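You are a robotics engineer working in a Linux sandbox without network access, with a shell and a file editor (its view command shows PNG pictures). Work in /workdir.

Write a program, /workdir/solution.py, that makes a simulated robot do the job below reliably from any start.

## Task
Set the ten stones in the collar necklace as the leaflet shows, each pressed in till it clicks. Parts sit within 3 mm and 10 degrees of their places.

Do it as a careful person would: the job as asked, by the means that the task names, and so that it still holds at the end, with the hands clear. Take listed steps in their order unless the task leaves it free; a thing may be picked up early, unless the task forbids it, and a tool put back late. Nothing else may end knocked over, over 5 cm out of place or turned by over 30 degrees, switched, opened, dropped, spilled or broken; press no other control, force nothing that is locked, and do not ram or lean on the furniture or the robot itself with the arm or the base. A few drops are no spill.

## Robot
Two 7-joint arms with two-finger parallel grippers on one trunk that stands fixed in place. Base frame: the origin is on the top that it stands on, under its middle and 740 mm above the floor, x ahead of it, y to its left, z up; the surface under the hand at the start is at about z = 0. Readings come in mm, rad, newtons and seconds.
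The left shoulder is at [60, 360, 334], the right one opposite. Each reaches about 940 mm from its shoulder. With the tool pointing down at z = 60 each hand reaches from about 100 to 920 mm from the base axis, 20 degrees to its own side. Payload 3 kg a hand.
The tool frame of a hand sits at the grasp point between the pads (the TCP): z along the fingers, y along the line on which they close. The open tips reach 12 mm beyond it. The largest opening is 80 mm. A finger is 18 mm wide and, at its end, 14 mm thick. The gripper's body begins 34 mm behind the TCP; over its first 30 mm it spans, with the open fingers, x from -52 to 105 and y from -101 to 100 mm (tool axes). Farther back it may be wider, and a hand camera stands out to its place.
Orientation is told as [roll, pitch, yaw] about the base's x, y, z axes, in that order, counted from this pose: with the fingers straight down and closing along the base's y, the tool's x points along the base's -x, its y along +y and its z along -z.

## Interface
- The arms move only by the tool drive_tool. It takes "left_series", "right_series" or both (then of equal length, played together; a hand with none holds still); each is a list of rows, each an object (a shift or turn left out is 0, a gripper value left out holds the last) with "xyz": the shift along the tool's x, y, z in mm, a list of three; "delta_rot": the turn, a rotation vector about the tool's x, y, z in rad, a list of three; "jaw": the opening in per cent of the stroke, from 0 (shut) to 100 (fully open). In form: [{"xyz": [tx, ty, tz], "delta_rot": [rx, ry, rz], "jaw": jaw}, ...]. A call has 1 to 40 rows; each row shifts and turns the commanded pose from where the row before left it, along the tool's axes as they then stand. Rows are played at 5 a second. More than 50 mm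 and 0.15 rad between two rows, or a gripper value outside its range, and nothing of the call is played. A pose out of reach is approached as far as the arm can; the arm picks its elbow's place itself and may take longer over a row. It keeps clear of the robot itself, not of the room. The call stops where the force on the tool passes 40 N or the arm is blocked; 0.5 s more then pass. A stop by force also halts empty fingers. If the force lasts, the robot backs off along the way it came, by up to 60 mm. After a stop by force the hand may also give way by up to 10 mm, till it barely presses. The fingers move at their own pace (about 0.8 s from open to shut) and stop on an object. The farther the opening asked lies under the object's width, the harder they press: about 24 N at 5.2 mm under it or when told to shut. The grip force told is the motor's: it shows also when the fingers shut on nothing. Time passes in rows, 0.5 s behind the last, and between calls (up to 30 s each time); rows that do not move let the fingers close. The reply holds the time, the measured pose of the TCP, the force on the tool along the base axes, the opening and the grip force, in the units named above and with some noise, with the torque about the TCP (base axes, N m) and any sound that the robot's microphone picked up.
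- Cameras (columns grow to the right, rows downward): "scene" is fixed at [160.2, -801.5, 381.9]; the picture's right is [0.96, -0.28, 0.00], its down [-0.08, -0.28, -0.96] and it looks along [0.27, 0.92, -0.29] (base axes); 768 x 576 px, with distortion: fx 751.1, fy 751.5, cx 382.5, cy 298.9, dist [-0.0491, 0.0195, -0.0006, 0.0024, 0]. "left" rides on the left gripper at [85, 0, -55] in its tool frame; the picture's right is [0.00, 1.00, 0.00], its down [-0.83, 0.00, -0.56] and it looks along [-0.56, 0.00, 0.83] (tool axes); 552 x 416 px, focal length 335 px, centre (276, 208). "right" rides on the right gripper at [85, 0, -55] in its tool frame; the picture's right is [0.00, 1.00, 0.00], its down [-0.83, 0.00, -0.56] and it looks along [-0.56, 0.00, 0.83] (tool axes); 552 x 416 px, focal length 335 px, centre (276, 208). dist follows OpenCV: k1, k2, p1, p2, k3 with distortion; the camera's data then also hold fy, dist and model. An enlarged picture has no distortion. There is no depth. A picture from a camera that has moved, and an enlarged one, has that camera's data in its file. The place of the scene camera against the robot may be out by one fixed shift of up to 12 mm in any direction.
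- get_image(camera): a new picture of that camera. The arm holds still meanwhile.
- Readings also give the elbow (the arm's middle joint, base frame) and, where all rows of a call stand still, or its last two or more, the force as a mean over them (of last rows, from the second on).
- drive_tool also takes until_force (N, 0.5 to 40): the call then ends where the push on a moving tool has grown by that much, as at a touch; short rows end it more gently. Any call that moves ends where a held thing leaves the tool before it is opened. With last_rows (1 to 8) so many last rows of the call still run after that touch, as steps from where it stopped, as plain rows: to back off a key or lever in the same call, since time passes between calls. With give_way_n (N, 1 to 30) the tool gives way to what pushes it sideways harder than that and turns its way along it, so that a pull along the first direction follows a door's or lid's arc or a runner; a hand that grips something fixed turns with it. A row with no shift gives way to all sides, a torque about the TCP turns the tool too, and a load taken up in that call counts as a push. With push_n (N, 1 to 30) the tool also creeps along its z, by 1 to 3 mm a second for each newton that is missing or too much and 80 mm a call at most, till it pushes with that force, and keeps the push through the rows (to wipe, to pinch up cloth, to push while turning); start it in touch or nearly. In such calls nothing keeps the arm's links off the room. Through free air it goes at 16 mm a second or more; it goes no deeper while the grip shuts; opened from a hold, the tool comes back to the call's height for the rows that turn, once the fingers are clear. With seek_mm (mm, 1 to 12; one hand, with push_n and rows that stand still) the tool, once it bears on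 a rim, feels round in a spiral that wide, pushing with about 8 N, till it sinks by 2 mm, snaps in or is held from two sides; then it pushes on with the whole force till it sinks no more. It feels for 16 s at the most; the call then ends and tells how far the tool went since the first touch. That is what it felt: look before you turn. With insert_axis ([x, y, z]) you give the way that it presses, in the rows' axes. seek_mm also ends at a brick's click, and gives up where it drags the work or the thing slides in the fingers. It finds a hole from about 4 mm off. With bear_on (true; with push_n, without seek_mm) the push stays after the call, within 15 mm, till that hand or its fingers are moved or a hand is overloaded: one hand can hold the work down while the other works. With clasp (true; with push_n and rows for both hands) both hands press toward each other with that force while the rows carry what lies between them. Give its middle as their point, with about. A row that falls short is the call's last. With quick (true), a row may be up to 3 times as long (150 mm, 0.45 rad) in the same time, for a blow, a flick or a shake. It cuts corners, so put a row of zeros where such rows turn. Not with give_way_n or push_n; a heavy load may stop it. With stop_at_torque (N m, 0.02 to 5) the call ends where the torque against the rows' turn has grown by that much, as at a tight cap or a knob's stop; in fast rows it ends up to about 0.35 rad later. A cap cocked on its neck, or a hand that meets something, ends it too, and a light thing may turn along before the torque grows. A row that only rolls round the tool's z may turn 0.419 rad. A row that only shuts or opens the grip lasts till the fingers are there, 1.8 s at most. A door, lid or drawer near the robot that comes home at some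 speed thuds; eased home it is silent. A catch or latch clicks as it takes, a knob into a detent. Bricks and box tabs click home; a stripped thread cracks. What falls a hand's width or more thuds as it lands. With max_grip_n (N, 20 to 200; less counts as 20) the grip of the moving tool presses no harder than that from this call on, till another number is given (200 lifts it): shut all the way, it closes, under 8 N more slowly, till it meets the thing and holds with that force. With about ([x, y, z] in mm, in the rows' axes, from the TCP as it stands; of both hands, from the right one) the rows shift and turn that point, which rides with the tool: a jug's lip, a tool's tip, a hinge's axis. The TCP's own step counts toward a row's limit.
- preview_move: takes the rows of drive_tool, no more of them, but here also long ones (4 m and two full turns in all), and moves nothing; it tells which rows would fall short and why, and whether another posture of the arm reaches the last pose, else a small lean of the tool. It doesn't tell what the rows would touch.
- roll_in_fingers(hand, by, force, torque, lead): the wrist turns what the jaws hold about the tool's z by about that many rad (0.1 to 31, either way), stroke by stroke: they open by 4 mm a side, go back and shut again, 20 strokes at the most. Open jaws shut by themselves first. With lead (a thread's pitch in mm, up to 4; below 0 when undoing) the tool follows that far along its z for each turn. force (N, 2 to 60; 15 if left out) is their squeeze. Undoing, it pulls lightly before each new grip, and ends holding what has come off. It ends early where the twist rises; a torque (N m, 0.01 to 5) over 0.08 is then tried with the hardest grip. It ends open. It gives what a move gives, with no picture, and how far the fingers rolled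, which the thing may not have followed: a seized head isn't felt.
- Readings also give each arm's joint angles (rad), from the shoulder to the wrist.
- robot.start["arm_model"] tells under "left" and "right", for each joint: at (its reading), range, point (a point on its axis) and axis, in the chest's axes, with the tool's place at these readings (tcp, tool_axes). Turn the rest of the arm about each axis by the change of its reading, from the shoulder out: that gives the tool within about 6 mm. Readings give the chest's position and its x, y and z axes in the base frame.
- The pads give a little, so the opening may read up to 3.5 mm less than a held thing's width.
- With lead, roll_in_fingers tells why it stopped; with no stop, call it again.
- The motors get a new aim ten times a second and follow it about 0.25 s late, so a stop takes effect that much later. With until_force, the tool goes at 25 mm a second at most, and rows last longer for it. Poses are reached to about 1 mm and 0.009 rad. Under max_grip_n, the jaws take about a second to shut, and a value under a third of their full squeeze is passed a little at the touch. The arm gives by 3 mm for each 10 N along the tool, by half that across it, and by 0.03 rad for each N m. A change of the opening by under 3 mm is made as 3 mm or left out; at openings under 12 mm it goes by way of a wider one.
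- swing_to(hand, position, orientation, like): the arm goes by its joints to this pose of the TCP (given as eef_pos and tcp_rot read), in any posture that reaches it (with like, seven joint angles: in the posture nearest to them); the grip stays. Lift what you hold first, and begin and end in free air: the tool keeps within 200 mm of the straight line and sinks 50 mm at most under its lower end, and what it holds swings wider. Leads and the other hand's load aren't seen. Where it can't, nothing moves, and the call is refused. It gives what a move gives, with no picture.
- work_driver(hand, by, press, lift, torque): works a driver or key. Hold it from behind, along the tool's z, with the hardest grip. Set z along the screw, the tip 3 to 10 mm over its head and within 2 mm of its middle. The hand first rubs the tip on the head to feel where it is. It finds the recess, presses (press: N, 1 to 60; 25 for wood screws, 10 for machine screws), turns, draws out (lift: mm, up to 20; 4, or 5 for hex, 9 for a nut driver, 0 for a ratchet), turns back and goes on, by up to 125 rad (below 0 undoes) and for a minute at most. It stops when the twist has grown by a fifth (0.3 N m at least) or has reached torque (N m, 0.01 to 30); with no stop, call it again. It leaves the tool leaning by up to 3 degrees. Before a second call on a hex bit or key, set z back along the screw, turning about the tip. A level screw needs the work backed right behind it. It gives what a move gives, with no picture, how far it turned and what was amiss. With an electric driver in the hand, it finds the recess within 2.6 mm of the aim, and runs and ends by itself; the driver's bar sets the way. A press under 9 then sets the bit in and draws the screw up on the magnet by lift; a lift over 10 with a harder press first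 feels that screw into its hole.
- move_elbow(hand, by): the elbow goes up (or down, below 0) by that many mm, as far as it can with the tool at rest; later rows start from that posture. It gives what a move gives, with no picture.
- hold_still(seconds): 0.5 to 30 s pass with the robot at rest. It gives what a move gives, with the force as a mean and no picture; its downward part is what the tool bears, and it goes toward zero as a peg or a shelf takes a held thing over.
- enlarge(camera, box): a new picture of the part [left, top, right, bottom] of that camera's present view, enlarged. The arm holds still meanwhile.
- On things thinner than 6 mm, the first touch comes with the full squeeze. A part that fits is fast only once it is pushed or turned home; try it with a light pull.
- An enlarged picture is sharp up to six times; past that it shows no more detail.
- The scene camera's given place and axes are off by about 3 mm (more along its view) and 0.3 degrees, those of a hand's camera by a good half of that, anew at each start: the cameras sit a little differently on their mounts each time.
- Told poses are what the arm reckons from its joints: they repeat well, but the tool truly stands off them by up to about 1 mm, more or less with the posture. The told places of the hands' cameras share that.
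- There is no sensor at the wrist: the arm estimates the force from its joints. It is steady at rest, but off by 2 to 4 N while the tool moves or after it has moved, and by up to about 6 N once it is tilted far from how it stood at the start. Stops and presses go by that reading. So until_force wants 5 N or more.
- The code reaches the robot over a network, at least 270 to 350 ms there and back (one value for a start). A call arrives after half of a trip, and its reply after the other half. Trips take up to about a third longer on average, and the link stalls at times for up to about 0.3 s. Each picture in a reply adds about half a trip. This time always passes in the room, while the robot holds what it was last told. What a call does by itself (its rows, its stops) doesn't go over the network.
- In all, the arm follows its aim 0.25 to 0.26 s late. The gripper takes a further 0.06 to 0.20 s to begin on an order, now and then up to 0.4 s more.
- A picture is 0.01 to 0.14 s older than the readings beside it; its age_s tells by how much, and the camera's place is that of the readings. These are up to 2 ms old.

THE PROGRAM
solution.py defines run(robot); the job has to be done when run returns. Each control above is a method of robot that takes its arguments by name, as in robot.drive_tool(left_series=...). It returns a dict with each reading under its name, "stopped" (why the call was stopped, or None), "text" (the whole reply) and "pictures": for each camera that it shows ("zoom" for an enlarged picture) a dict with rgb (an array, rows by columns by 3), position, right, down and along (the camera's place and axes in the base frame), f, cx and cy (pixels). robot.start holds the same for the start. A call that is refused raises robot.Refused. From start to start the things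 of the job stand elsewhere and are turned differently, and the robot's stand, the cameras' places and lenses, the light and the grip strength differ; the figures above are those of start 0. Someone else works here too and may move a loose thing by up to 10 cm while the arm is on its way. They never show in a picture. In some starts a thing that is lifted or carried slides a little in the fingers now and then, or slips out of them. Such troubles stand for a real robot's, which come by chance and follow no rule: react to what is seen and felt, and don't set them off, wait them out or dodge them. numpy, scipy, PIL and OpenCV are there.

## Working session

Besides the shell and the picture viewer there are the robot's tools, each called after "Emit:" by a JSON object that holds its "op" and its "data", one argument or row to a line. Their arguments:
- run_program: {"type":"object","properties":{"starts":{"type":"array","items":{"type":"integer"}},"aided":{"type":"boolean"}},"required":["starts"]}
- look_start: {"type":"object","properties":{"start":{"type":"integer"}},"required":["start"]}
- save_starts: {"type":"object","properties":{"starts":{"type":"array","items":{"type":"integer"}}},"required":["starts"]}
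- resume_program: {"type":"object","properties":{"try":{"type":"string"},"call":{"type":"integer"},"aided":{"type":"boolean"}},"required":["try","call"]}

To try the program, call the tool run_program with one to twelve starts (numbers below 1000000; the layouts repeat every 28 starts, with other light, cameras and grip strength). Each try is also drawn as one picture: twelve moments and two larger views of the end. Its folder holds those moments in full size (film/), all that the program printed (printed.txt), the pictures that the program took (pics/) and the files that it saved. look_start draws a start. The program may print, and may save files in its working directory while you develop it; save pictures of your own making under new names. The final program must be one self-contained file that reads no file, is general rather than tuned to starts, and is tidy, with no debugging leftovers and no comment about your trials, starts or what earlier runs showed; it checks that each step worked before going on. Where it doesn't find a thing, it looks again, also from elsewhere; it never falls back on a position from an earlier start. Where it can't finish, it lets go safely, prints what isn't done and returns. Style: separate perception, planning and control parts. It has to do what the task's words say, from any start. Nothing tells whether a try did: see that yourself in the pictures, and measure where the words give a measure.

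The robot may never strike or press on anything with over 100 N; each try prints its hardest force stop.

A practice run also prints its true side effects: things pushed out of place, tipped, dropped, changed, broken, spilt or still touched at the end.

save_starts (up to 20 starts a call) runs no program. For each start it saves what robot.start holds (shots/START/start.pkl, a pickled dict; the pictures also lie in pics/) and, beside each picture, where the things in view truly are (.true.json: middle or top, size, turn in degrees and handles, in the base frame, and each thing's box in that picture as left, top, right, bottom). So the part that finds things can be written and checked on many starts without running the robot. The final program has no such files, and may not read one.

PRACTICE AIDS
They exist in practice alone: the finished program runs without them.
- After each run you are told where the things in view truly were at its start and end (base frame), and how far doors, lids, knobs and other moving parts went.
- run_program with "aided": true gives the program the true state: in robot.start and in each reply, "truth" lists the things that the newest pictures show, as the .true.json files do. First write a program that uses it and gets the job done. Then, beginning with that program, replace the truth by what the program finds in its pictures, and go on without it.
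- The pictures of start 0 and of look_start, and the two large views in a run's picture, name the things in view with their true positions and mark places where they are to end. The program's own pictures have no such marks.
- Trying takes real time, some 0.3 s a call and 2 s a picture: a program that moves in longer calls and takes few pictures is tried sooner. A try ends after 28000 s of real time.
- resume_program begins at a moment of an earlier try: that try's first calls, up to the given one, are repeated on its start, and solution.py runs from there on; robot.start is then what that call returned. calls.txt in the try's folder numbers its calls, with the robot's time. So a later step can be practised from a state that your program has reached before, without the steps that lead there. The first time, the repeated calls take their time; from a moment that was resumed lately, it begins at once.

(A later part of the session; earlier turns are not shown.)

```bash
cd /workdir; cat src/d_plan.py
```

```text
# ======================================================================================
# Planning: reach and clearance
# ======================================================================================

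SIDES = {"left": 1, "right": -1}
SHOULDERS = {"left": (60.0, 360.0), "right": (60.0, -360.0)}
SHOULDER_HEIGHT, UPPER_ARM, FOREARM, WRIST_OFFSET, WRIST_BEHIND_TOOL = 334.0, 327.0, 393.0, 88.0, 207.0
WRIST_RANGE, ELBOW_ROOM = (-3.55, 1.98), 55.0
TRAVEL_LEVEL, SWING_LEVEL, HIGH_LEVEL = 66.0, 130.0, 330.0


def arm_angle(hand, station):
    """How far the arm is turned outward about its shoulder at a station."""
    x, y = station[:2] - SHOULDERS[hand]
    return SIDES[hand] * np.arctan2(y, x)


def wrist_angle(hand, station):
    """About where the last joint stands at a station."""
    return SIDES[hand] * station[5] - arm_angle(hand, station)


def elbow_swing(hand, station):
    """About how far the elbow stands out sideways beyond its shoulder, where no camera sees it."""
    wrist = transform(station_frame(station), [0, 0, -WRIST_BEHIND_TOOL]) - [*SHOULDERS[hand], SHOULDER_HEIGHT]
    reach, rise = np.hypot(*wrist[:2]) - WRIST_OFFSET, wrist[2]
    span = np.hypot(reach, rise)
    bend = np.arccos(np.clip((UPPER_ARM ** 2 + span ** 2 - FOREARM ** 2) / (2 * UPPER_ARM * span), -1, 1))
    return SIDES[hand] * unit(wrist[:2])[1] * UPPER_ARM * np.cos(np.arctan2(rise, reach) + bend)


def wound(hand, pose):
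    """The station of a frame with the winding that suits the wrist, or None if none does."""
    station = frame_station(pose, 0.0)
    angle = wrist_angle(hand, station)
    middle = np.mean(WRIST_RANGE)
    station[5] += SIDES[hand] * (middle + wrapped(angle - middle) - angle)
    return station if WRIST_RANGE[0] < wrist_angle(hand, station) < WRIST_RANGE[1] else None


class Kinematics:
    """An arm's joints, from the robot's own model of them."""

    def __init__(self, start, hand):
        model = start["arm_model"][hand]
        self.hand = hand
        self.chest = frame(start["chest position"], np.transpose(start["chest axes"]))
        self.readings, self.ranges = np.array(model["at"]), np.array(model["range"])
        self.points, self.axes = np.array(model["point"]), unit(np.array(model["axis"]))
        self.tool = frame(model["tcp"], Rotation.from_matrix(np.transpose(model["tool_axes"])).as_matrix())

    def forward(self, joints):
        """The tool's frame, and a point and the direction of each joint's axis."""
        turns = Rotation.from_rotvec(self.axes * (joints - self.readings)[:, None]).as_matrix()
        link, points, axes = self.chest, [], []
        for point, axis, turn in zip(self.points, self.axes, turns):
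            points.append(transform(link, point))
            axes.append(link[:3, :3] @ axis)
            link = link @ frame(point - turn @ point, turn)
        return link @ self.tool, np.array(points), np.array(axes)

    def posture(self, station):
        """The joint angles for a station with the elbow upright, or None if it is out of reach."""
        goal = station_frame(station)
        joints = np.array([-arm_angle(self.hand, station), 0, 0, 2.4, 0, 0.8, wrist_angle(self.hand, station)])
        free = [0, 1, 3, 4, 5, 6]
        for _ in range(25):
            tool, points, axes = self.forward(joints)
            miss = np.r_[(goal - tool)[:3, 3] / 300, tool[:3, :3] @ turn_between(tool, goal)]
            if np.linalg.norm(miss) < 1e-3:
                within = (joints > self.ranges[:, 0] + 0.05) & (joints < self.ranges[:, 1] - 0.05)
                return joints if within.all() else None
            slopes = np.hstack([np.cross(axes, tool[:3, 3] - points) / 300, axes])[free].T
            step = np.linalg.solve(slopes.T @ slopes + 1e-4 * np.eye(6), slopes.T @ miss)
            joints[free] += step * min(1, 0.5 / np.abs(step).max())
        return None


def box_points(x0, x1, y0, y1, z0, z1, spacing=15.0):
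    axes = [np.linspace(low, high, int(abs(high - low) / spacing) + 2)
            for low, high in ((x0, x1), (y0, y1), (z0, z1))]
    return np.stack(np.meshgrid(*axes), -1).reshape(-1, 3)


HAND_BODY = np.vstack([box_points(-52, 35, -101, 101, -34, -110), box_points(-62, 62, -62, 62, -110, -260),
                       transform(CAMERA_IN_TOOL, box_points(-18, 18, -15, 15, -26, 2))])
FINGER_SPAN = box_points(-FINGER_WIDTH / 2, FINGER_WIDTH / 2, -35, 35, -34, FINGER_TIP)
# The robot keeps these balls on a hand (x, y, z, radius) off its column and its arms' feet (x, y, radius).
HAND_BALLS = np.array([[0, 0, -50, 52], [0, 0, -200, 52], [80, 0, -55, 29]]
                      + [[0, y, -50, 34] for y in (-72, -40, 40, 72)])
POSTS = np.array([[0, 0, 32], [*SHOULDERS["left"], 102], [*SHOULDERS["right"], 102]])


@lru_cache(maxsize=200)
def finger_points(opening, closing_to):
    """Points all over the room that the fingertips take as they close. They are thicker farther back."""
    half = np.vstack([box_points(-FINGER_WIDTH / 2, FINGER_WIDTH / 2, closing_to / 2, opening / 2 + thickness,
                                 back, front, spacing=4.6)
                      for back, front, thickness in [(3, FINGER_TIP, FINGER_THICKNESS), (-7, -3, 17)]])
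    return np.vstack([half, half * [1, -1, 1]])


def robot_gap(station):
    """How far a hand stays off the robot's own column and feet."""
    balls = transform(station_frame(station), HAND_BALLS[:, :3])
    return (np.linalg.norm(balls[:, None, :2] - POSTS[:, :2], axis=-1) - HAND_BALLS[:, 3:] - POSTS[:, 2]).min()


class Prisms:
    """Upright prisms, from their convex, anticlockwise outlines and their heights."""

    def __init__(self, parts):
        count = max((len(polygon) for polygon, _ in parts), default=1)
        self.tops = np.array([top for _, top in parts])
        self.corners, self.normals = np.zeros((2, len(parts), count, 2))
        for index, (polygon, _) in enumerate(parts):
            self.corners[index] = np.resize(polygon, (count, 2))
            self.normals[index] = np.resize(side_normals(polygon), (count, 2))
        self.offsets = (self.corners * self.normals).sum(-1)

    def beside_and_above(self, points, reach):
        """For each point and each prism within reach of them: how far the point is beside and above it."""
        near = ((self.corners.min(1) < points[:, :2].max(0) + reach)
                & (self.corners.max(1) > points[:, :2].min(0) - reach)).all(1)
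        beside = (self.normals[near] @ points[:, :2].T - self.offsets[near, :, None]).max(1)
        return beside, points[:, 2] - self.tops[near, None]

    def gap(self, points):
        """About how far points stay off the prisms, up to 20 mm."""
        return np.maximum(*self.beside_and_above(points, 20)).min(initial=20)

    def headroom(self, points):
        """How far points can sink till they touch a prism, or come within 1.2 mm of its side."""
        beside, above = self.beside_and_above(points, 1.2)
        return above[beside < 1.2].min(initial=np.inf)


GOLD = Prisms(PLATE + RIMS + BAND)
FLOOR = Prisms([(PAD, PAD_TOP)] + PLATE + RIMS + BAND + CLAMPS + PAD_BRACKETS)


@lru_cache(maxsize=20)
def fixtures(filled):
    """What a hand keeps well off: the pad's sides and the stones that are set."""
    return Prisms([(PAD, PAD_TOP - 8)] + [(bezel.outline(0), BEZEL_FLOOR + STONE_TOP) for bezel in filled])


def steps_along(path, longest_shift, largest_turn):
    """A path's first station, and others that follow the path in steps no larger than these."""
    stations = path[:1]
    for start, end in zip(path, path[1:]):
        change = end - start
        parts = max(np.linalg.norm(change[:3]) / longest_shift, np.linalg.norm(change[3:]) / largest_turn)
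        stations += list(np.linspace(start, end, int(np.ceil(parts - 1e-6)) + 1)[1:])
    return stations


# Level places on the pad inside the neck, in the collar's frame; its middle first.
NECK_SPOTS = [(-12, 0), (22, 0), (-12, 32), (-12, -32), (-42, 0)]


class Bench:
    """What is known of the bench, and how far a hand stays off it."""

    def __init__(self, collar, leaflet):
        self.collar, self.leaflet = collar, leaflet
        self.loose, self.filled = [], []
        self.spots = list(NECK_SPOTS)

    @property
    def neck(self):
        return self.spot_place(NECK_SPOTS[0])

    def spot_place(self, spot):
        return transform(self.collar, [*spot, PAD_TOP])

    def shun(self, place):
        """Use the spot at a place last from now on."""
        self.spots.sort(key=lambda spot: distance(self.spot_place(spot), place) < 20)

    @property
    def empty(self):
        return [bezel for bezel in BEZELS if bezel not in self.filled]

    def stones(self, colour):
        return [stone for stone in self.loose if stone.colour == colour]

    def lacks(self, colour):
        """Whether more stones of a colour are needed than have been found."""
        return sum(bezel.colour == colour for bezel in self.empty) > len(self.stones(colour))

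    def stone_in(self, bezel):
        """The loose stone of a bezel's colour that has come to stand in it; or None."""
        seat = transform(self.collar, bezel.seat[:3, 3])
        return next((stone for stone in self.stones(bezel.colour) if tilt_of(stone.pose) < 0.15
                     and distance(stone.pose[:3, 3], seat) < 2.5 and stone.pose[2, 3] < BEZEL_RIM - 0.7), None)

    def record(self, stone):
        """Note a stone, in place of what was thought to lie there."""
        self.loose = [other for other in self.loose if distance(other.middle, stone.middle) > 14] + [stone]

    def level_at(self, place):
        x, y, _ = transform(inverse(self.collar), np.r_[place[:2], 0])
        return PLATE_TOP if on_plate(x, y) else PAD_TOP if on_pad(x, y) else 0.0

    def is_by_gold(self, place):
        return GOLD.gap(transform(inverse(self.collar), [[*place[:2], 0]])) < 6

    def is_news(self, colour, place):
        """Whether a sighting is on this job's part of the bench, and not a known stone or a picture."""
        behind, sideways, _ = transform(inverse(self.leaflet), place)
        if behind > 120 or abs(place[1]) > 500 or (behind > 0 and abs(sideways) < LEAFLET_WIDTH / 2 + behind):
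            return False
        known = self.loose + [Stone(bezel.colour, self.collar @ bezel.seat) for bezel in self.filled]
        return all(distance(place, stone.middle) > {"gold": 28, stone.colour: 15}.get(colour, 10) for stone in known)

    def leaflet_gap(self, points, width=LEAFLET_WIDTH):
        behind, sideways, up = transform(inverse(self.leaflet), points).T
        off_face = up * np.cos(LEAFLET_SLOPE) - behind * np.sin(LEAFLET_SLOPE)
        return np.max([off_face, up - LEAFLET_HEIGHT, np.abs(sideways) - width / 2 - 15], 0).min()

    def headroom(self, points):
        """How far points can sink till they touch the bench's top, the pad or the collar."""
        return min(points[:, 2].min(), FLOOR.headroom(transform(inverse(self.collar), points)))

    def fixture_gap(self, points):
        return fixtures(tuple(self.filled)).gap(transform(inverse(self.collar), points))

    def stone_gap(self, points, but=None):
        near = [stone.corners for stone in self.loose
                if stone is not but and np.linalg.norm(points - stone.middle, axis=1).min() < 40]
        return Prisms([(corners[ConvexHull(corners[:, :2]).vertices, :2], corners[:, 2].max())
                       for corners in near]).gap(points)

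    def body_gap(self, station):
        """How far the hand, but for its fingertips, stays off everything."""
        pose = station_frame(station)
        body = transform(pose, HAND_BODY)
        low = body[body[:, 2] < 60]
        gaps = [robot_gap(station) + 2, self.leaflet_gap(body), self.leaflet_gap(transform(pose, FINGER_SPAN))]
        if len(low) and min(gaps) > 0:
            gaps += [self.fixture_gap(low), self.stone_gap(low), low[:, 2].min(),
                     FLOOR.gap(transform(inverse(self.collar), low))]
        return min(gaps)

    def back_row_gap(self, station):
        """How far the hand stays in front of the row that the leaflet and the stock stand in."""
        return self.leaflet_gap(transform(station_frame(station), HAND_BODY), width=np.inf)

    def finger_gap(self, station, opening, closing_to, but=None):
        """How far the fingertips stay off the things beside them; below 0 if they would touch down."""
        points = transform(station_frame(station), finger_points(opening, closing_to))
        if self.headroom(points) < 0.4:
            return -1.0
        return min(self.fixture_gap(points), self.stone_gap(points, but), self.leaflet_gap(points))

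    def clear_routes(self, hand, start, end):
        """Ways that keep the hand's body off everything and its elbow in; last those that are tight."""
        first, last, tight = self.body_gap(start), self.body_gap(end), []
        for path in routes(start, end, self.neck - [60, 0, 0]):
            stations = steps_along(path, 25, 0.15)
            gap = min(self.body_gap(station) for station in stations)
            swing = max(elbow_swing(hand, station) for station in stations)
            if gap > min(first - 0.5, last - 0.5, 8) and last > 2 and swing < ELBOW_ROOM:
                yield path
            elif gap > min(first - 0.5, 2) and swing < max(elbow_swing(hand, start), ELBOW_ROOM) + 15:
                tight.append(path)
        yield from tight


def routes(start, end, hub):
    """Ways from one station to another: up, across and down; straight, or turning over the hub."""
    for least in (TRAVEL_LEVEL, 170.0):
        leave, arrive = at_level(start, max(start[2], least)), at_level(end, max(end[2], least))
        yield [start, leave, arrive, end]
        yield [start, leave, np.r_[hub[:2], leave[2:]], np.r_[hub[:2], arrive[2:]], arrive, end]


def viewing_station(target, yaw, reach):
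    """The station with the fingers down at which the camera looks at a target from so far."""
    pose = station_frame([0, 0, 0, 0, 0, yaw])
    return np.r_[target - transform(pose @ CAMERA_IN_TOOL, [0, 0, reach]), 0, 0, yaw]


def awkwardness(hand, station):
    """A cost for a hand that is wound up, far over on the other side, or close to its own shoulder."""
    return (0.4 * abs(wrist_angle(hand, station) + 0.2) + max(-SIDES[hand] * station[1], 0) / 120
            + max(320 - distance(station, SHOULDERS[hand]), 0) / 25)


# ======================================================================================
# Planning: grips, settings and releases
# ======================================================================================

WALL_MIDDLE, GRIP_HEIGHT = 7.0, 18.8
GRIP_TURNS = np.radians(np.arange(0, 360, 7.5))
# How far a hand can pitch, either way, with its fingertips on a level top.
PITCH_RANGES = [(-0.55, 0.78), (-0.4, 0.65), (-0.2, 0.4), (0.0, 0.0)]
# How much wider than a stone the fingers open, the room that they then want beside them, and a cost.
Play = namedtuple("Play", "extra room cost")
PLAYS = [Play(4, 0.3, 12.0), Play(6, 2.2, 1.6), Play(10, 3.0, 0.8), Play(14, 3.8, 0.0)]


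@dataclass(frozen=True)
class Style:
    """A way to take a stone: the hand's pitch, and where the stone's middle is along the tool's x and y.

    A high grip leaves the foot free for setting; a low one only fetches the stone to the neck.
    """
    pitch: float = 0.0
    along: float = 0.0
    side: float = 0.0
    high: bool = False


SETTING_STYLE = Style(high=True)
FETCHING_STYLES = [Style(pitch, along, side) for pitch in (0.0, -0.2, -0.4, -0.55, 0.25, 0.5, 0.75)
                   for along in (0, -4, 4, -7, 7) for side in (0, -12, 12, -20, 20, -27, 27)]


@dataclass
class Grip:
    """A hand's way to take one stone, with its yaw counted from the stone's bearing."""
    hand: str
    turn: float
    style: Style
    station: np.ndarray
    opening: float
    width: float
    cost: float


def contacts(stone, turn):
    """For a hand with that yaw from the stone's bearing: the point between the fingers' contacts, the
    stone's width there and a cost for how badly the contacts face each other."""
    closing = np.r_[heading(stone.bearing + turn + np.pi / 2), 0] @ stone.pose[:3, :3]
    width = np.ptp(stone.cut.body.points @ closing)
    if abs(closing[2]) > 0.45:
        return stone.middle, width, 30 + min(150 * (1 - abs(closing[2])), 25)
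    sideways = unit(closing[:2])
    lengthways = np.array([sideways[1], -sideways[0]])
    along, across = stone.cut.outline @ lengthways, stone.cut.outline @ sideways
    first, second = along[across > across.max() - 0.3], along[across < across.min() + 0.3]
    skew = max(first.min() - second.max(), second.min() - first.max(), 0) + 20 * abs(closing[2])
    middle = (lengthways * (first.mean() + second.mean()) + sideways * (across.max() + across.min())) / 2
    return transform(stone.pose, np.r_[middle, WALL_MIDDLE]), width, skew


def lean_along(axis, yaw):
    """The pitch of a hand with that yaw whose fingers lie along an axis; 0 if it closes along the axis."""
    forward = axis[:2] @ heading(yaw)
    return np.arctan2(forward, axis[2]) if np.hypot(forward, axis[2]) > 0.5 else 0.0


def best_pitch(lean, pitch_range):
    """The pitch that brings a stone with that lean in the fingers most upright, and the tilt that is left."""
    return min(((pitch, abs(wrapped(lean + pitch))) for pitch in (np.clip(-lean, *pitch_range), *pitch_range)),
               key=lambda option: option[1])


def style_cost(style, lean, length):
    """A cost for taking a stone in that style, given how it leans and how long it is along the hand.

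    A stone that is let go with too much tilt left falls back on its head; a long one sooner.
    """
    _, tilt_left = best_pitch(wrapped(lean - style.pitch), PITCH_RANGES[0])
    falls_back_from = np.pi / 2 + np.arctan2(STONE_GIRDLE - STONE_TOP / 2, length / 2)
    return (8 * tilt_left + 30 * np.clip(tilt_left + 0.15 - falls_back_from, 0, 0.3)
            + 4 * abs(style.pitch - 0.3 * np.sin(lean)) + 0.08 * style.along ** 2 + 0.12 * abs(style.side))


def make_grips(bench, stone, turn, style):
    """That grip on a stone for each hand that can do it; none if there is no room for it."""
    centre, width, skew = contacts(stone, turn)
    station = pitched(np.zeros(3), stone.bearing + turn, style.pitch)
    pose = station_frame(station)
    depth = GRIP_HEIGHT - WALL_MIDDLE if style.high else 6
    pose[:3, 3] = station[:3] = centre - transform(pose, [style.along, style.side, depth])
    span, closing_to = round(width + 2 * abs(style.side)), 0 if style.side else round(width)
    lift = 0 if style.high else max(1.5 - bench.headroom(transform(pose, finger_points(span + 4, closing_to))), 0)
    station = raised(station, lift)
    if lift > 5.5 or robot_gap(station) < 1:
        return []
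    fitting = takewhile(lambda play: span + play.extra <= FULL_OPENING
                        and bench.finger_gap(station, span + play.extra, closing_to, stone) > play.room, PLAYS)
    play = max(fitting, default=None)
    body_room = 0 if play is None else bench.body_gap(station)
    if body_room < 3 or style.high and play is PLAYS[0]:
        return []
    cost = 0.5 * skew + 0.15 * (width - 17) + play.cost + 0.15 * lift ** 2
    cost += 0.2 * max(15 - min(body_room, bench.back_row_gap(station)), 0) + 0.4 * max(6 - robot_gap(station), 0)
    stations = {hand: wound(hand, station_frame(station)) for hand in SIDES}
    return [Grip(hand, turn, style, station, span + play.extra, width, cost + awkwardness(hand, station))
            for hand, station in stations.items() if station is not None]


def plan_settings(bench, hand, seats, in_tool, width):
    """Stations that bring a held stone into one of its seats, with their costs, best first."""
    options = []
    for seat in seats:
        station = wound(hand, seat @ inverse(in_tool))
        if station is None:
            continue
        room = bench.finger_gap(station, round(width + 5), round(width))
        if room > 0.8 and bench.body_gap(station) > 5:
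            options.append((0.5 * abs(station[5] + 0.4 * SIDES[hand]) + 0.4 * max(5 - room, 0), station))
    return sorted(options, key=lambda option: option[0])


def setting_grips(bench, stone, bezel):
    """High grips with which a standing stone can go straight into its bezel, best first."""
    grips, known_settings = [], {}
    turns = [turn for turn in GRIP_TURNS if contacts(stone, turn)[2] < 5]
    for grip in (grip for turn in turns for grip in make_grips(bench, stone, turn, SETTING_STYLE)):
        hand, turn = grip.hand, grip.turn
        key = hand, round(wrapped(turn + 0.01, 2 * np.pi / stone.cut.symmetry), 3)
        if key not in known_settings:
            in_tool = inverse(station_frame(grip.station)) @ stone.pose
            known_settings[key] = plan_settings(bench, hand, bezel.seats(bench.collar), in_tool, grip.width)
        if known_settings[key]:
            grip.cost += known_settings[key][0][0]
            grips.append(grip)
    return sorted(grips, key=lambda grip: grip.cost)


def fetching_grips(bench, stone):
    """Low grips that bring a stone out of a tight place or a tilt, about the best first."""
    options = []
    for turn in GRIP_TURNS:
        skew, lean = contacts(stone, turn)[2], lean_along(stone.pose[:3, 2], stone.bearing + turn)
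        length = contacts(stone, turn + np.pi / 2)[1]
        options += [(style_cost(style, lean, length), 0.4 * skew, turn, style) for style in FETCHING_STYLES]
    batch = []
    for cost, _, turn, style in sorted(options, key=lambda option: option[0] + option[1]):
        batch += [replace(grip, cost=grip.cost + cost) for grip in make_grips(bench, stone, turn, style)]
        if len(batch) >= 30:
            yield from sorted(batch, key=lambda grip: grip.cost)
            batch = []
    yield from sorted(batch, key=lambda grip: grip.cost)


def plan_grips(bench, stone, bezel):
    """Ways to take a stone for a bezel, best first."""
    if stone.stands:
        yield from setting_grips(bench, stone, bezel)
    yield from fetching_grips(bench, stone)


def plan_releases(bench, hand, held, width, near_yaw):
    """Stations that put a held stone down inside the neck, as upright as can be; best first."""
    lean = lean_along(FINGERS_DOWN @ held.pose[:3, 2], 0.0)
    yaws = sorted(np.radians(np.arange(-180, 180, 22.5)), key=lambda yaw: abs(yaw - 0.5 * near_yaw))
    tips = finger_points(round(width + 7), round(width))
    for pitch, spot, yaw in product(dict.fromkeys(best_pitch(lean, limits)[0] for limits in PITCH_RANGES),
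                                    bench.spots, yaws):
        pose = station_frame(pitched(np.zeros(3), yaw, pitch))
        lowest = min(transform(pose, held.corners)[:, 2].min(), transform(pose, tips)[:, 2].min() - 1.5)
        pose[:3, 3] = bench.spot_place(spot) - np.r_[transform(pose, held.middle)[:2], lowest]
        station = wound(hand, pose)
        if (station is not None and bench.body_gap(station) > 2.5
                and bench.finger_gap(station, round(width + 7), 0) > 4):
            yield station


def pressing_station(collar, bezel, yaw):
    """The station at which the shut fingertips rest on a stone that is set."""
    top = transform(collar @ bezel.seat, [*bezel.cut.middle[:2], bezel.cut.table[0, 2]])
    return np.r_[top + [0, 0, FINGER_TIP], 0, 0, yaw]


def pressing_ways(bench, bezel):
    """Hands and yaws to press on a stone with, best first: those that keep off the set stones."""
    def cost(way):
        station = pressing_station(bench.collar, bezel, way[1])
        return awkwardness(way[0], station) + 0.5 * max(3 - bench.finger_gap(station, 0, 0), 0)

    return sorted(product(SIDES, np.radians(np.arange(-90, 91, 15))), key=cost)
```

```bash
cd /workdir; cat src/e_arm.py
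```

```text
# ======================================================================================
# Control: one arm
# ======================================================================================

ROWS_PER_CALL = 40
STILL = {"xyz": [0, 0, 0]}


def rows_along(path, longest_shift, largest_turn):
    """The rows of drive_tool for a list of stations."""
    poses = [station_frame(station) for station in steps_along(path, longest_shift, largest_turn)]
    return [{"xyz": (inverse(before) @ after)[:3, 3].tolist(), "delta_rot": turn_between(before, after).tolist()}
            for before, after in zip(poses, poses[1:])]


def with_opening(rows, opening):
    """The rows, at least one, with the fingers told to go to that opening if one is given."""
    rows = rows or [STILL]
    return rows if opening is None else [{**rows[0], "jaw": 100 * opening / FULL_OPENING}] + rows[1:]


class Arm:
    """Moves one hand, keeps track of its commanded station and takes its pictures.

    collar is the collar's frame as this hand sees it; held is a stone with its pose in the tool's frame.
    """

    def __init__(self, robot, hand):
        self.robot, self.hand = robot, hand
        self.reading = robot.start
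        self.station = frame_station(self.pose, 0.0)
        self.kinematics = Kinematics(robot.start, hand)
        self.mount = np.eye(4)
        self.collar = None
        self.held = None
        self.sounds = ""

    @property
    def pose(self):
        turn = Rotation.from_euler("xyz", self.reading[f"{self.hand}_tcp_rot"]).as_matrix() @ FINGERS_DOWN
        return frame(self.reading[f"{self.hand}_eef_pos"], turn)

    @property
    def gap(self):
        return self.reading[f"{self.hand}_finger_gap"]

    @property
    def joints(self):
        return np.array(self.reading[f"{self.hand}_joint angles"])

    @property
    def lag(self):
        """How far the hand stands off its commanded station."""
        return frame_station(self.pose, self.station[5]) - self.station

    @property
    def is_crooked(self):
        """Whether the elbow has wandered out to the side, as it does when left to itself."""
        return abs(self.joints[2]) > 0.25

    @property
    def heard_click(self):
        return "snap" in self.sounds or "click" in self.sounds

    @property
    def is_there(self):
        return np.linalg.norm(self.lag[:3]) < 3 and np.linalg.norm(self.lag[3:]) < 0.03

    def can_follow(self, path, opening=None):
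        rows = with_opening(rows_along(path, 150, 0.6), opening)
        try:
            return "fall short" not in self.robot.preview_move(**{f"{self.hand}_series": rows})["text"]
        except self.robot.Refused:
            return False

    def play(self, rows, **options):
        """Play rows. Gives whether all of them ran; if not, the hand's station is where it stands."""
        for first in range(0, len(rows), ROWS_PER_CALL):
            series = {f"{self.hand}_series": rows[first:first + ROWS_PER_CALL]}
            try:
                self.reading = self.robot.drive_tool(**series, **options)
            except self.robot.Refused as refusal:
                self.station = frame_station(self.pose, self.wrist_yaw())
                raise Trouble(f"the {self.hand} hand's move is refused: {refusal}") from refusal
            self.sounds += str(self.reading.get("heard", ""))
            if self.reading["stopped"]:
                self.station = frame_station(self.pose, self.wrist_yaw())
                return False
        return True

    def wrist_yaw(self):
        """The hand's yaw as its last joint tells it: rough, but with the right winding."""
        station = frame_station(self.pose, 0.0)
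        return station[5] + SIDES[self.hand] * (self.joints[6] - wrist_angle(self.hand, station))

    def take_posture(self, joints):
        """Keep the hand at its station and bring the joints near these angles, if the arm can."""
        turn = Rotation.from_matrix(station_frame(self.station)[:3, :3] @ FINGERS_DOWN)
        try:
            self.reading = self.robot.swing_to(hand=self.hand, position=self.station[:3].tolist(),
                                               orientation=turn.as_euler("xyz").tolist(), like=joints.tolist())
            note("swing", joints.round(2), (self.joints - joints).round(2))
        except self.robot.Refused as e:
            note("swing refused", str(e)[:150], self.station.round(2), joints.round(2))

    def straighten(self):
        """Bring the elbow upright again, in small swings."""
        joints = self.joints
        upright = self.kinematics.posture(self.station) if self.is_crooked else None
        if upright is not None:
            for part in np.linspace(0, 1, int(np.abs(upright - joints).max() / 0.3) + 2)[1:]:
                self.take_posture(joints + part * (upright - joints))

    def follow(self, path, step=35.0, opening=None, **options):
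        """Go through free air along stations, and check that the hand got there."""
        rows = with_opening(rows_along([self.station] + list(path), step, 0.14), opening)
        self.station = path[-1].copy()
        if not (self.play(rows, **options) and (self.is_there or self.play([STILL] * 5))):
            raise Trouble(f"the {self.hand} hand {self.reading['stopped']}")
        if not self.is_there:
            note("lag", self.lag.round(3))
            self.station = frame_station(self.pose, self.wrist_yaw())
            self.take_posture(self.joints)
            raise Trouble(f"the {self.hand} hand did not get to its place")

    def settle(self, station, step=35.0):
        """Go to a near station, and take out what the hand then stands off it."""
        self.follow([station], step)
        if np.linalg.norm(self.lag[:3]) > 0.9:
            self.station = self.station + np.r_[self.lag[:3], 0, 0, 0]
            self.follow([station], step)

    def push_to(self, z, step=1.5):
        """Command a height that the hand may not reach; it then pushes like a spring.

        Gives how far it stays above that height.
        """
        target = at_level(self.station, z)
        rows = rows_along([self.station, target], step, 0.14) + [STILL]
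        self.station = target
        self.play(rows)
        return self.pose[2, 3] - z

    def lower_to_touch(self):
        self.play(rows_along([self.station, at_level(self.station, FINGER_TIP)], 3, 0.14), until_force=8)
        self.station = frame_station(self.pose, self.wrist_yaw())

    def set_jaws(self, opening):
        self.play(with_opening([STILL] * 4, opening))

    def view(self, picture):
        return View(picture, self.mount, self.gap, self.collar)

    def picture(self):
        return self.view(self.robot.get_image(camera=self.hand)["pictures"][self.hand])

    def close_up(self, point, width):
        """An enlarged picture that spans about width mm round a point, or as much as the camera sees."""
        full = self.robot.start["pictures"][self.hand]
        size = np.array(full["rgb"].shape[1::-1])
        x, y, depth = transform(inverse(self.pose @ CAMERA_IN_TOOL @ self.mount), point)
        half = np.clip(full["f"] * width / depth / size[0], 1 / 6, 1) * size / 2
        middle = np.clip([full["cx"], full["cy"]] + full["f"] * np.array([x, y]) / depth, half, size - half)
        box = np.round(np.r_[middle - half, middle + half]).astype(int).tolist()
        return self.view(self.robot.enlarge(camera=self.hand, box=box)["pictures"]["zoom"])
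```

```bash
cd /workdir; cat src/f_task.py
```

```text
# ======================================================================================
# Control: both arms at the bench
# ======================================================================================

# Places (x, sideways) and forward leans from which a hand looks over its half of the bench.
LOOKOUTS = [(330, 170, 0.2), (300, 170, 0.75), (440, 330, 0.3), (400, 60, 0.45), (330, 330, 0.7)]
# Points of the collar that a hand looks at to set its camera right, and its yaws there.
CALIBRATION_VIEWS = [(-70, 0, 0.6), (-75, 45, -0.2), (-75, -45, -0.2), (-70, 0, -1.3)]
# The middles of three close views that cover the collar's plate.
COLLAR_PARTS = at_height([[-108, 0], [-55, 62], [-55, -62]], PLATE_TOP)
# The sides from which a hand looks at a place, each with the yaws that will do.
VIEWING_YAWS = [(0, 0.5, -0.5), (1.9, 1.3, 0.8), (-1.9, -1.3, -0.8), (3.1, 2.6, -2.6)]


def lookout_station(hand, x, sideways, lean):
    return np.array([x, SIDES[hand] * sideways, HIGH_LEVEL, 0, lean, 0], float)


def parking(hand):
    return np.array([540, SIDES[hand] * 360, 420, 0, 0, 0], float)


class Worker:
    """Moves the arms about the bench, one at a time, and finds what is on it."""

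    def __init__(self, robot):
        self.arms = {hand: Arm(robot, hand) for hand in SIDES}
        self.bench = None

    def route(self, arm, end, opening=None):
        """A way for the arm to a station that clears the bench and the robot; or None."""
        if arm.kinematics.posture(end) is None:
            return None
        paths = self.bench.clear_routes(arm.hand, arm.station, end)
        return next((path for path in paths if arm.can_follow(path, opening)), None)

    def way_to(self, arm, end):
        path = self.route(arm, end)
        if path is None:
            raise Trouble(f"the {arm.hand} hand has no clear way")
        return path

    def carry(self, arm, end):
        arm.follow(self.way_to(arm, end)[1:], step=25)

    def cross(self, arm, path, opening=None):
        """Take the empty hand along a path. As the arm turns outward, bring its elbow in now and then."""
        leg = []
        for station in steps_along([arm.station] + path, 35, 0.14):
            leg.append(station)
            turned = arm_angle(arm.hand, station) - arm_angle(arm.hand, arm.station)
            if turned > 0.35 and station[2] >= SWING_LEVEL and self.bench.body_gap(station) > 15:
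                arm.follow(leg, opening=opening)
                arm.straighten()
                leg = []
        if leg:
            arm.follow(leg, opening=opening)

    def rise(self, arm):
        """Lift the empty hand to where it can travel, or to where its elbow can swing back if it has to."""
        level = SWING_LEVEL if arm.is_crooked else TRAVEL_LEVEL
        if arm.station[2] < level:
            arm.follow([at_level(arm.station, level)])
        if arm.station[2] >= SWING_LEVEL:
            arm.straighten()

    def park(self, arm):
        if not np.allclose(arm.station, parking(arm.hand)):
            self.rise(arm)
            self.cross(arm, self.way_to(arm, parking(arm.hand)))

    def make_ready(self, arm):
        """Park the other arm, and lift this one."""
        for other in self.arms.values():
            if other is not arm:
                self.park(other)
        self.rise(arm)

    def go_if_free(self, arm, station):
        """Bring the empty hand to a station. Gives whether there was a way."""
        if station is None or self.bench.body_gap(station) < 8 or arm.kinematics.posture(station) is None:
            return False
        self.make_ready(arm)
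        path = self.route(arm, station)
        if path is not None:
            self.cross(arm, path, FULL_OPENING)
        return path is not None

    def go_and_view(self, place, reaches, yaws):
        """Bring a hand's camera to look at a place. Gives the arm, or None if none can."""
        arms = sorted(self.arms.values(), key=lambda arm: abs(distance(place, SHOULDERS[arm.hand]) - 450))
        for arm, reach, yaw in product(arms, reaches, yaws):
            if self.go_if_free(arm, wound(arm.hand, station_frame(viewing_station(place, yaw, reach)))):
                return arm
        return None

    def get_bearings(self):
        """Find the collar and the leaflet, and set each hand's camera right on the collar."""
        for arm in self.arms.values():
            top = at_level(arm.station, max(arm.station[2], HIGH_LEVEL))
            arm.follow([top, parking(arm.hand)], opening=FULL_OPENING)
        views = []
        for lookout in LOOKOUTS:
            for arm in self.arms.values():
                arm.straighten()
                arm.follow([lookout_station(arm.hand, *lookout)])
                views.append(arm.picture())
                arm.follow([parking(arm.hand)])
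            collar, leaflet = find_collar(views[-2:]), find_leaflet(views)
            if collar is None or leaflet is None:
                continue
            note("collar", collar[:2, 3], np.degrees(yaw_of(collar)), "leaflet", leaflet[:2, 3], np.degrees(yaw_of(leaflet)))
            self.bench = Bench(collar, leaflet)
            if all(self.calibrate(arm) for arm in self.arms.values()):
                return
            self.leave()
        raise Trouble("the collar or its leaflet is not to be made out")

    def calibrate(self, arm):
        """Find the collar as this hand sees it, and how its camera sits. Gives whether that worked."""
        arm.collar, arm.mount = None, np.eye(4)
        parts = transform(self.bench.collar, COLLAR_PARTS)
        wide_views, close_views = [], []
        for x, y, yaw in CALIBRATION_VIEWS:
            target = transform(self.bench.collar, [x, y * SIDES[arm.hand], PLATE_TOP])
            if self.go_if_free(arm, viewing_station(target, yaw * SIDES[arm.hand], 190)):
                wide_views.append(arm.picture())
                close_views += [arm.close_up(part, 110) for part in parts]
        fit = fit_collar_and_mount(wide_views, close_views, self.bench.collar) if len(wide_views) > 1 else None
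        if fit is not None:
            arm.collar, arm.mount = fit
            self.bench.collar = arm.collar
            note("calibrated", arm.hand, len(wide_views), arm.collar[:2, 3].round(2), np.degrees(yaw_of(arm.collar)).round(2), arm.mount[:3, 3].round(2), (turn_between(np.eye(4), arm.mount) * 1000).round(1))
        return fit is not None

    def note_stones(self, arm, view):
        """Note the standing stones that a hand's view shows and that are not known yet.

        Gives the colours and places of other new things that may be stones; as gold those away from
        the collar that may be the foot of a stone that lies on its head.
        """
        bench, unclear = self.bench, []
        for colour in [*CUTS, "gold"]:
            for places in sightings(view, colour, bench.level_at):
                if not all(bench.is_news(colour, place) for place in places):
                    continue
                gems = [place + [0, 0, STONE_GIRDLE] for place in places]
                level = [place for place in places if place[2] != PLATE_TOP and colour in CUTS]
                stone = measure_standing(arm.close_up(gems[0], 60), colour, level) if level else None
                if stone is not None:
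                    bench.record(stone)
                elif colour in CUTS or not bench.is_by_gold(places[0]):
                    unclear += [(colour, gem) for gem in gems]
        return unclear

    def inspect(self, colour, place):
        """Look at a place from several sides, and note the stone that lies there, however it does."""
        views = [view for _, view in islice(self.views_round(place, (170, 260), 70), 3)]
        pose = measure_fallen(views, colour, place)
        if pose is None or not self.bench.is_news(colour, Stone(colour, pose).middle):
            return
        level = self.bench.level_at(Stone(colour, pose).middle)
        if tilt_of(pose) < 0.12 and abs(pose[2, 3] - level) < 2 and level != PLATE_TOP:
            self.bench.record(Stone(colour, flat_frame(*pose[:2, 3], level, yaw_of(pose))))
        else:
            self.bench.record(Stone(colour, pose, stands=False))

    def views_round(self, place, reaches, width):
        """Views of a place from each side in turn, each with the arm that stands there to take it."""
        for yaws in VIEWING_YAWS:
            arm = self.go_and_view(place, reaches, yaws)
            if arm is not None:
                yield arm, arm.close_up(place, width)

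    def views_of_bench(self):
        for lookout, arm in product(LOOKOUTS, reversed(self.arms.values())):
            if self.go_if_free(arm, lookout_station(arm.hand, *lookout)):
                yield arm, arm.picture()

    def views_for_search(self, last_seen):
        """Views round where a stone was last seen, over the whole bench, and at last close to the collar."""
        if last_seen is not None:
            yield from self.views_round(np.r_[last_seen[:2], PAD_TOP], (280, 340), np.inf)
        yield from self.views_of_bench()
        for part in transform(self.bench.collar, COLLAR_PARTS):
            yield from self.views_round(part, (190, 260), 130)

    def survey(self):
        """Look over the bench till all the stones are found."""
        for arm, view in self.views_of_bench():
            self.note_stones(arm, view)
            if not any(self.bench.lacks(colour) for colour in CUTS):
                return

    def search(self, colour, last_seen):
        """Look for a stone that is lost, and closely at all that may be it."""
        inspected = []
        for arm, view in self.views_for_search(last_seen):
            for place in (place for seen, place in self.note_stones(arm, view) if seen in (colour, "gold")):
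                if self.bench.lacks(colour) and all(distance(place, old) > 8 for old in inspected):
                    inspected.append(place)
                    self.inspect(colour, place)
            if not self.bench.lacks(colour):
                return

    def leave(self):
        for arm in self.arms.values():
            self.park(arm)


# ======================================================================================
# Control: the job
# ======================================================================================

APPROACH_HEIGHT, HOVER_HEIGHT = 26.0, 13.0
# How far below its seat a stone is commanded, in turn, till it clicks: about 14 to 33 N.
PRESS_DEPTHS = (5.5, 8.0, 10.5, 12.5)
SHUT_GAP = 11.0
ROUNDS, ATTEMPTS, DEAD_ENDS, GRIPS_TO_PREVIEW = 2, 14, 2, 40


class Setter(Worker):
    """Takes the stones and sets them."""

    def __init__(self, robot):
        super().__init__(robot)
        self.last_seen = None
        self.tried = []

    # ---- taking a stone and putting it down

    def is_untried(self, grip):
        return not any(grip.hand == old.hand and grip.style == old.style and distance(grip.station, old.station) < 4
                       and abs(grip.station[5] - old.station[5]) < 0.3 for old in self.tried)

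    def choose_grip(self, bezel):
        """A stone for the bezel, a grip on it, and the way to just above that."""
        seat = transform(self.bench.collar, bezel.seat[:3, 3])
        for stone in sorted(self.bench.stones(bezel.colour), key=lambda stone: distance(stone.middle, seat)):
            grips = (grip for grip in plan_grips(self.bench, stone, bezel) if self.is_untried(grip)
                     and self.arms[grip.hand].kinematics.posture(grip.station) is not None)
            for grip in islice(grips, GRIPS_TO_PREVIEW):
                self.make_ready(self.arms[grip.hand])
                path = self.route(self.arms[grip.hand], grip.station, grip.opening)
                if path is not None:
                    note("grip", grip.hand, grip.station.round(2), round(grip.width, 1), grip.opening, round(grip.cost, 2), len(path), "" if grip.style.high else grip.style)
                    return stone, grip, path[1:-1] + [raised(grip.station, APPROACH_HEIGHT)]
        raise DeadEnd("there is no such stone that a hand can get at")

    def confirm(self, arm, stone):
        """Measure a stone again from close by, and look for others that have come near it."""
        seen = measure_again(arm.close_up(stone.middle, 60), stone)
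        self.bench.loose.remove(stone)
        if seen is not None:
            self.bench.record(seen)
        self.note_stones(arm, arm.picture())
        if seen not in self.bench.loose:
            raise Trouble("the stone is no longer where it was")
        return seen

    def pick(self, bezel):
        """Take a stone for the bezel. Gives the arm that holds it, and its grip."""
        stone, planned, path = self.choose_grip(bezel)
        arm, self.last_seen = self.arms[planned.hand], stone.middle
        self.tried.append(planned)
        self.cross(arm, path, planned.opening)
        stone = self.confirm(arm, stone)
        grips = make_grips(self.bench, stone, planned.turn, planned.style)
        grip = next((grip for grip in grips if grip.hand == arm.hand), None)
        if grip is None or distance(grip.station, arm.station) > 8 or abs(grip.station[5] - arm.station[5]) > 0.3:
            raise Trouble("the stone needs another grip")
        above = raised(grip.station, APPROACH_HEIGHT)
        if not arm.can_follow([arm.station, above, grip.station], grip.opening):
            raise Trouble("the stone needs another grip")
        arm.follow([above], opening=grip.opening)
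        arm.follow([raised(grip.station, height) for height in (3, 1, 0)], step=5, until_force=12)
        arm.set_jaws(0)
        self.bench.loose.remove(stone)
        arm.held = Stone(stone.colour, frame((0, -grip.style.side, 0)) @ inverse(arm.pose) @ stone.pose)
        note("gap", arm.gap, "width", round(grip.width, 1), "force", arm.reading[f"{arm.hand}_finger_force"])
        self.measure_hold(arm, resting=True)
        return arm, grip

    def measure_hold(self, arm, resting=False):
        """See how the stone sits in the fingers. Gives whether that showed."""
        if arm.gap < SHUT_GAP:
            raise Trouble("the stone is not in the fingers")
        stone = arm.held
        view = arm.close_up(transform(arm.pose, stone.middle), 44)
        seen = measure_held(view, stone.colour, arm.pose @ stone.pose, resting)
        if seen is not None:
            stone.pose = inverse(arm.pose) @ seen
        return seen is not None

    def let_go(self, arm):
        """Take the load off, open the fingers a little and lift them clear."""
        arm.push_to(max(arm.pose[2, 3], arm.station[2]), step=4)
        arm.set_jaws(arm.gap + 6.5)
        arm.held = None
        arm.follow([raised(arm.station, 25)], step=10)

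    def put_down(self, arm):
        """Stand the held stone on the pad inside the neck, or lay it there as upright as can be."""
        stone = arm.held
        for station in islice(plan_releases(self.bench, arm.hand, stone, arm.gap + 1.5, arm.station[5]), 20):
            path = self.route(arm, station)
            if path is None:
                continue
            pose = station_frame(station) @ stone.pose
            arm.follow(path[1:-1], step=25)
            self.last_seen = transform(pose, stone.cut.middle)
            try:
                arm.follow([raised(station, 4)], step=5, until_force=12)
            except Trouble:
                self.bench.shun(self.last_seen)
                raise
            arm.push_to(station[2] - 0.5)
            note("put down", station.round(2), "tilt", round(tilt_of(pose), 2))
            if tilt_of(pose) < 0.15:
                self.bench.record(Stone(stone.colour, flat_frame(*pose[:2, 3], PAD_TOP, yaw_of(pose))))
            self.let_go(arm)
            return
        raise Trouble("the stone cannot be put down")

    def empty_hands(self):
        """Put down what a hand still holds; note where it was if the stone has slipped out."""
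        for arm in self.arms.values():
            if arm.held is None:
                continue
            arm.play([STILL] * 5)
            if arm.gap < SHUT_GAP:
                self.last_seen, arm.held = arm.station[:3], None
                arm.set_jaws(25)
            else:
                self.put_down(arm)

    # ---- setting a stone

    def settings(self, arm, bezel, collar):
        """The stations that put the held stone into its seat, best first."""
        settings = plan_settings(self.bench, arm.hand, bezel.seats(collar), arm.held.pose, arm.gap + 1.5)
        stations = [station for _, station in settings if arm.kinematics.posture(station) is not None]
        if not stations or inverse(arm.held.pose)[2, 3] > GRIP_HEIGHT + 3:
            raise Trouble("the stone cannot be set as it sits in the fingers")
        return stations

    def aim(self, arm, bezel):
        """Hold the stone over its bezel and look at both. Gives the station that seats it."""
        self.carry(arm, raised(self.settings(arm, bezel, arm.collar)[0], HOVER_HEIGHT))
        if not self.measure_hold(arm):
            raise Trouble("the stone has shifted in the fingers")
        seat = transform(arm.collar, bezel.seat[:3, 3])
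        collar = refit_collar(arm.close_up(seat, 100), arm.collar, self.bench.empty, seat)
        station = min(self.settings(arm, bezel, collar), key=lambda station: abs(station[5] - arm.station[5]))
        if abs(station[5] - arm.station[5]) > 0.3:
            raise Trouble("the stone has shifted in the fingers")
        return station

    def insert(self, arm, bezel):
        """Lower the held stone into its bezel. Gives the station that seats it."""
        for offset in (0.0, 0.0, 1.2, -1.2):
            station = self.aim(arm, bezel)
            station[:2] += offset * heading(station[5])
            arm.follow([raised(station, HOVER_HEIGHT - 3)])
            arm.settle(raised(station, 5.5))
            short = arm.push_to(station[2] - 0.5) - 0.5
            note("entry", station.round(2), "short", round(short, 2), arm.lag[:2].round(2), arm.reading[f"{arm.hand}_ft_force"])
            if arm.gap < SHUT_GAP:
                raise Trouble("the stone is not in the fingers")
            if short < 2.6:
                return station
            arm.follow([raised(station, HOVER_HEIGHT)], step=5)
        raise Trouble("the stone does not go into its bezel")

    def press(self, arm, seated_z):
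        """Press harder and harder till the stone clicks. Gives whether it did."""
        for depth in PRESS_DEPTHS:
            if not arm.heard_click:
                short = arm.push_to(seated_z - depth) - depth
                note("press", depth, round(short, 2), arm.lag[:2].round(2), arm.reading[f"{arm.hand}_ft_force"], arm.sounds)
        return arm.heard_click

    def place(self, arm, bezel):
        """Set the held stone, and check that it clicked and sits right."""
        yaw = self.settings(arm, bezel, arm.collar)[0][5]
        self.carry(arm, np.r_[self.bench.neck[:2], TRAVEL_LEVEL, 0, 0, yaw])
        if not self.measure_hold(arm):
            raise Trouble("the stone has shifted in the fingers")
        arm.sounds = ""
        station = self.insert(arm, bezel)
        self.last_seen = station[:3]
        clicked = self.press(arm, station[2])
        self.let_go(arm)
        if not clicked:
            self.press_on_top(bezel)
        elif not (self.shows_seated(arm, bezel) or self.looks_seated(bezel)):
            raise Trouble("the stone clicked but is not in its bezel")

    def press_on_top(self, bezel):
        """Press a stone that stands in its bezel home with the shut fingertips."""
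        if not self.looks_seated(bezel):
            raise Trouble("the stone does not stand in its bezel")
        for hand, yaw in pressing_ways(self.bench, bezel):
            arm = self.arms[hand]
            station = pressing_station(arm.collar, bezel, yaw)
            if self.go_if_free(arm, raised(station, 30)):
                arm.set_jaws(0)
                arm.settle(raised(station, 6), step=6)
                arm.sounds = ""
                clicked = self.press(arm, station[2])
                arm.follow([raised(station, 25)], step=4)
                arm.set_jaws(30)
                if not self.shows_seated(arm, bezel):
                    raise Trouble("the stone has come out of its bezel")
                if not clicked:
                    print(f"{bezel}: pressed hard and sitting level, but no click was heard")
                return
        raise Trouble("no hand can press the stone")

    # ---- checking

    def shows_seated(self, arm, bezel):
        middle = transform(arm.collar @ bezel.seat, bezel.cut.middle)
        return is_seated(arm.close_up(middle, 50), bezel, arm.collar)

    def looks_seated(self, bezel):
        """Whether a close look from one side or another shows the right stone in a bezel."""
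        middle = transform(self.bench.collar @ bezel.seat, bezel.cut.middle)
        views = islice(self.views_round(middle, (170, 260), 50), 3)
        return any(is_seated(view, bezel, arm.collar) for arm, view in views)

    def review(self):
        """Look at the whole collar, and count a bezel as empty again if its stone is not in it."""
        middle = transform(self.bench.collar, [-75, 0, BEZEL_RIM])
        arm = self.go_and_view(middle, (230, 280), VIEWING_YAWS[0])
        doubtful = [bezel for bezel in self.bench.filled if arm is None or not self.shows_seated(arm, bezel)]
        for bezel in doubtful:
            if not self.looks_seated(bezel):
                self.bench.filled.remove(bezel)

    # ---- the whole job

    def try_to_set(self, bezel):
        """One go at a bezel. Gives whether its stone is set, and not just fetched to the neck."""
        self.empty_hands()
        if self.bench.lacks(bezel.colour):
            self.search(bezel.colour, self.last_seen)
        fallen_in = self.bench.stone_in(bezel)
        if fallen_in is not None:
            self.bench.loose.remove(fallen_in)
            self.press_on_top(bezel)
            return True
        arm, grip = self.pick(bezel)
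        if grip.style.high:
            self.place(arm, bezel)
        return grip.style.high

    def forget(self, colour):
        """Drop what is known of a colour's loose stones, so that they are looked for anew."""
        for stone in self.bench.stones(colour):
            self.bench.loose.remove(stone)
            self.last_seen = stone.middle

    def set_stone(self, bezel):
        """Set one stone. After a step that fails, put it down or find it, and start over."""
        self.tried, dead_ends = [], 0
        for _ in range(ATTEMPTS):
            try:
                if self.try_to_set(bezel):
                    self.bench.filled.append(bezel)
                    self.last_seen = None
                    return
            except DeadEnd as trouble:
                print(f"{bezel}: {trouble}")
                dead_ends += 1
                if dead_ends == DEAD_ENDS:
                    return
                self.forget(bezel.colour)
            except Trouble as trouble:
                print(f"{bezel}: {trouble}")

    def set_all(self):
        self.get_bearings()
        self.survey()
        for _ in range(ROUNDS):
            for bezel in self.bench.empty:
                note("-----", bezel)
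                self.set_stone(bezel)
            self.empty_hands()
            self.review()
            if not self.bench.empty:
                return

    def withdraw(self, arm):
        """Put down what a hand holds, right where it is if need be, and take the hand away."""
        try:
            self.empty_hands()
            self.park(arm)
        except Trouble:
            if arm.held is not None:
                arm.lower_to_touch()
                self.let_go(arm)
            arm.follow([raised(arm.station, 60)], step=10)


def run(robot):
    setter = Setter(robot)
    try:
        setter.set_all()
    except Trouble as trouble:
        print(f"The job is broken off: {trouble}")
    for arm in setter.arms.values() if setter.bench is not None else ():
        try:
            setter.withdraw(arm)
        except Trouble as trouble:
            print(f"The {arm.hand} hand is not withdrawn: {trouble}")
    missing = BEZELS if setter.bench is None else setter.bench.empty
    print("Not set: " + ", ".join(map(str, missing)) if missing else "All ten stones are set.")
```

```bash
cd /workdir; cp -r src dev/src_v4; cat dev/o11.py; ls runs | tail; ls runs/027*; ls runs/027*/ | head; cat dev/brief.sh
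```

```text
from viz import *
from solution import *
import time
S.note=lambda *a: None
st=pickle.load(open('/workdir/shots/13/start.pkl','rb'))
K={h:S.Kinematics(st,h) for h in S.SIDES}
R_=pickle.load(open('rest.pkl','rb'));bad=[];T=0;costs=[]
for i,(k,kind,pose) in enumerate(R_):
    col=flat_frame([345,395][i//10%2],[-40,10,60][i//20%3],0,0)
    b=Bench(col,flat_frame(col[0,3]+160,col[1,3],0,0));b.filled=BEZELS[:k]
    s=Stone(BEZELS[k].colour,col@pose,False);b.record(s)
    t=time.time()
    g=next((g for g in plan_grips(b,s,BEZELS[k]) if K[g.hand].posture(g.station) is not None),None)
    t=time.time()-t;T+=t
    if g is None: bad.append(i);print(i,kind,BEZELS[k],transform(pose,s.cut.middle).round(),round(np.degrees(tilt_of(pose))),round(np.degrees(s.bearing)),round(t,1))
    else: costs.append(g.cost)
print(len(bad),'of',len(R_),T,np.percentile(costs,[10,50,75,90,97]))
023_start20
024_start20
024_start9
025_start9
026_start20
026_start5
027_start15
027_start22
027_start3
027_start6
runs/027_start15:
calls.txt
film
film.png
log.pkl
pics
printed.txt
solution.py

runs/027_start22:
calls.txt
film
film.png
log.pkl
pics
printed.txt
solution.py

runs/027_start3:
calls.txt
film
film.png
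log.pkl
pics
printed.txt
solution.py

runs/027_start6:
calls.txt
film
film.png
log.pkl
pics
printed.txt
solution.py
runs/027_start15/:
calls.txt
film
film.png
log.pkl
pics
printed.txt
solution.py

runs/027_start22/:
#!/bin/sh
# usage: brief.sh run-number : the unusual lines of each start
for d in /workdir/runs/$(printf %03d $1)_start${2:-*}; do echo "== $(basename $d) $(grep -o 'real [0-9]* cpu [0-9]*' $d/printed.txt)"; grep -v -e '####' -e ' pv ' $d/printed.txt | python3 -c "
import sys,re
out=[]
for l in sys.stdin:
    l=l.rstrip()
    m=re.match(r'\[ *\d+ +\d+\] +(\S+)',l)
    k=m[1] if m else None
    f=l.split()
    if k=='again' and max(map(float,l.split('[')[-1].strip(' ]').split()))>0.62: continue
    if k in('standing','collar','calibration','calibrated','-----','gap','swing') and 'refused' not in l: continue
    if k=='hover' and float(f[-1])>0.45: continue
    if k=='grip' and 'Style' not in l: continue
    if k=='held' and float(f[-1])>0.7 and float(re.search(r'across (\S+)',l)[1])<2.5: continue
    if k=='seated' and float(f[-2])>0.65 and float(f[-1])>0.7: continue
    if k=='entry' and float(re.search(r'short (\S+)',l)[1])<2.3: continue
    if k=='press' and float(f[f.index('press')+1])<10: continue
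    if k=='>>' and f[-1]=='snap' and f[-2]=='>>': continue
    out.append(l[:190])
print('\n'.join(out[:${3:-25}]))
if len(out)>${3:-25}: print('...',len(out),out[-1])
"; done
```

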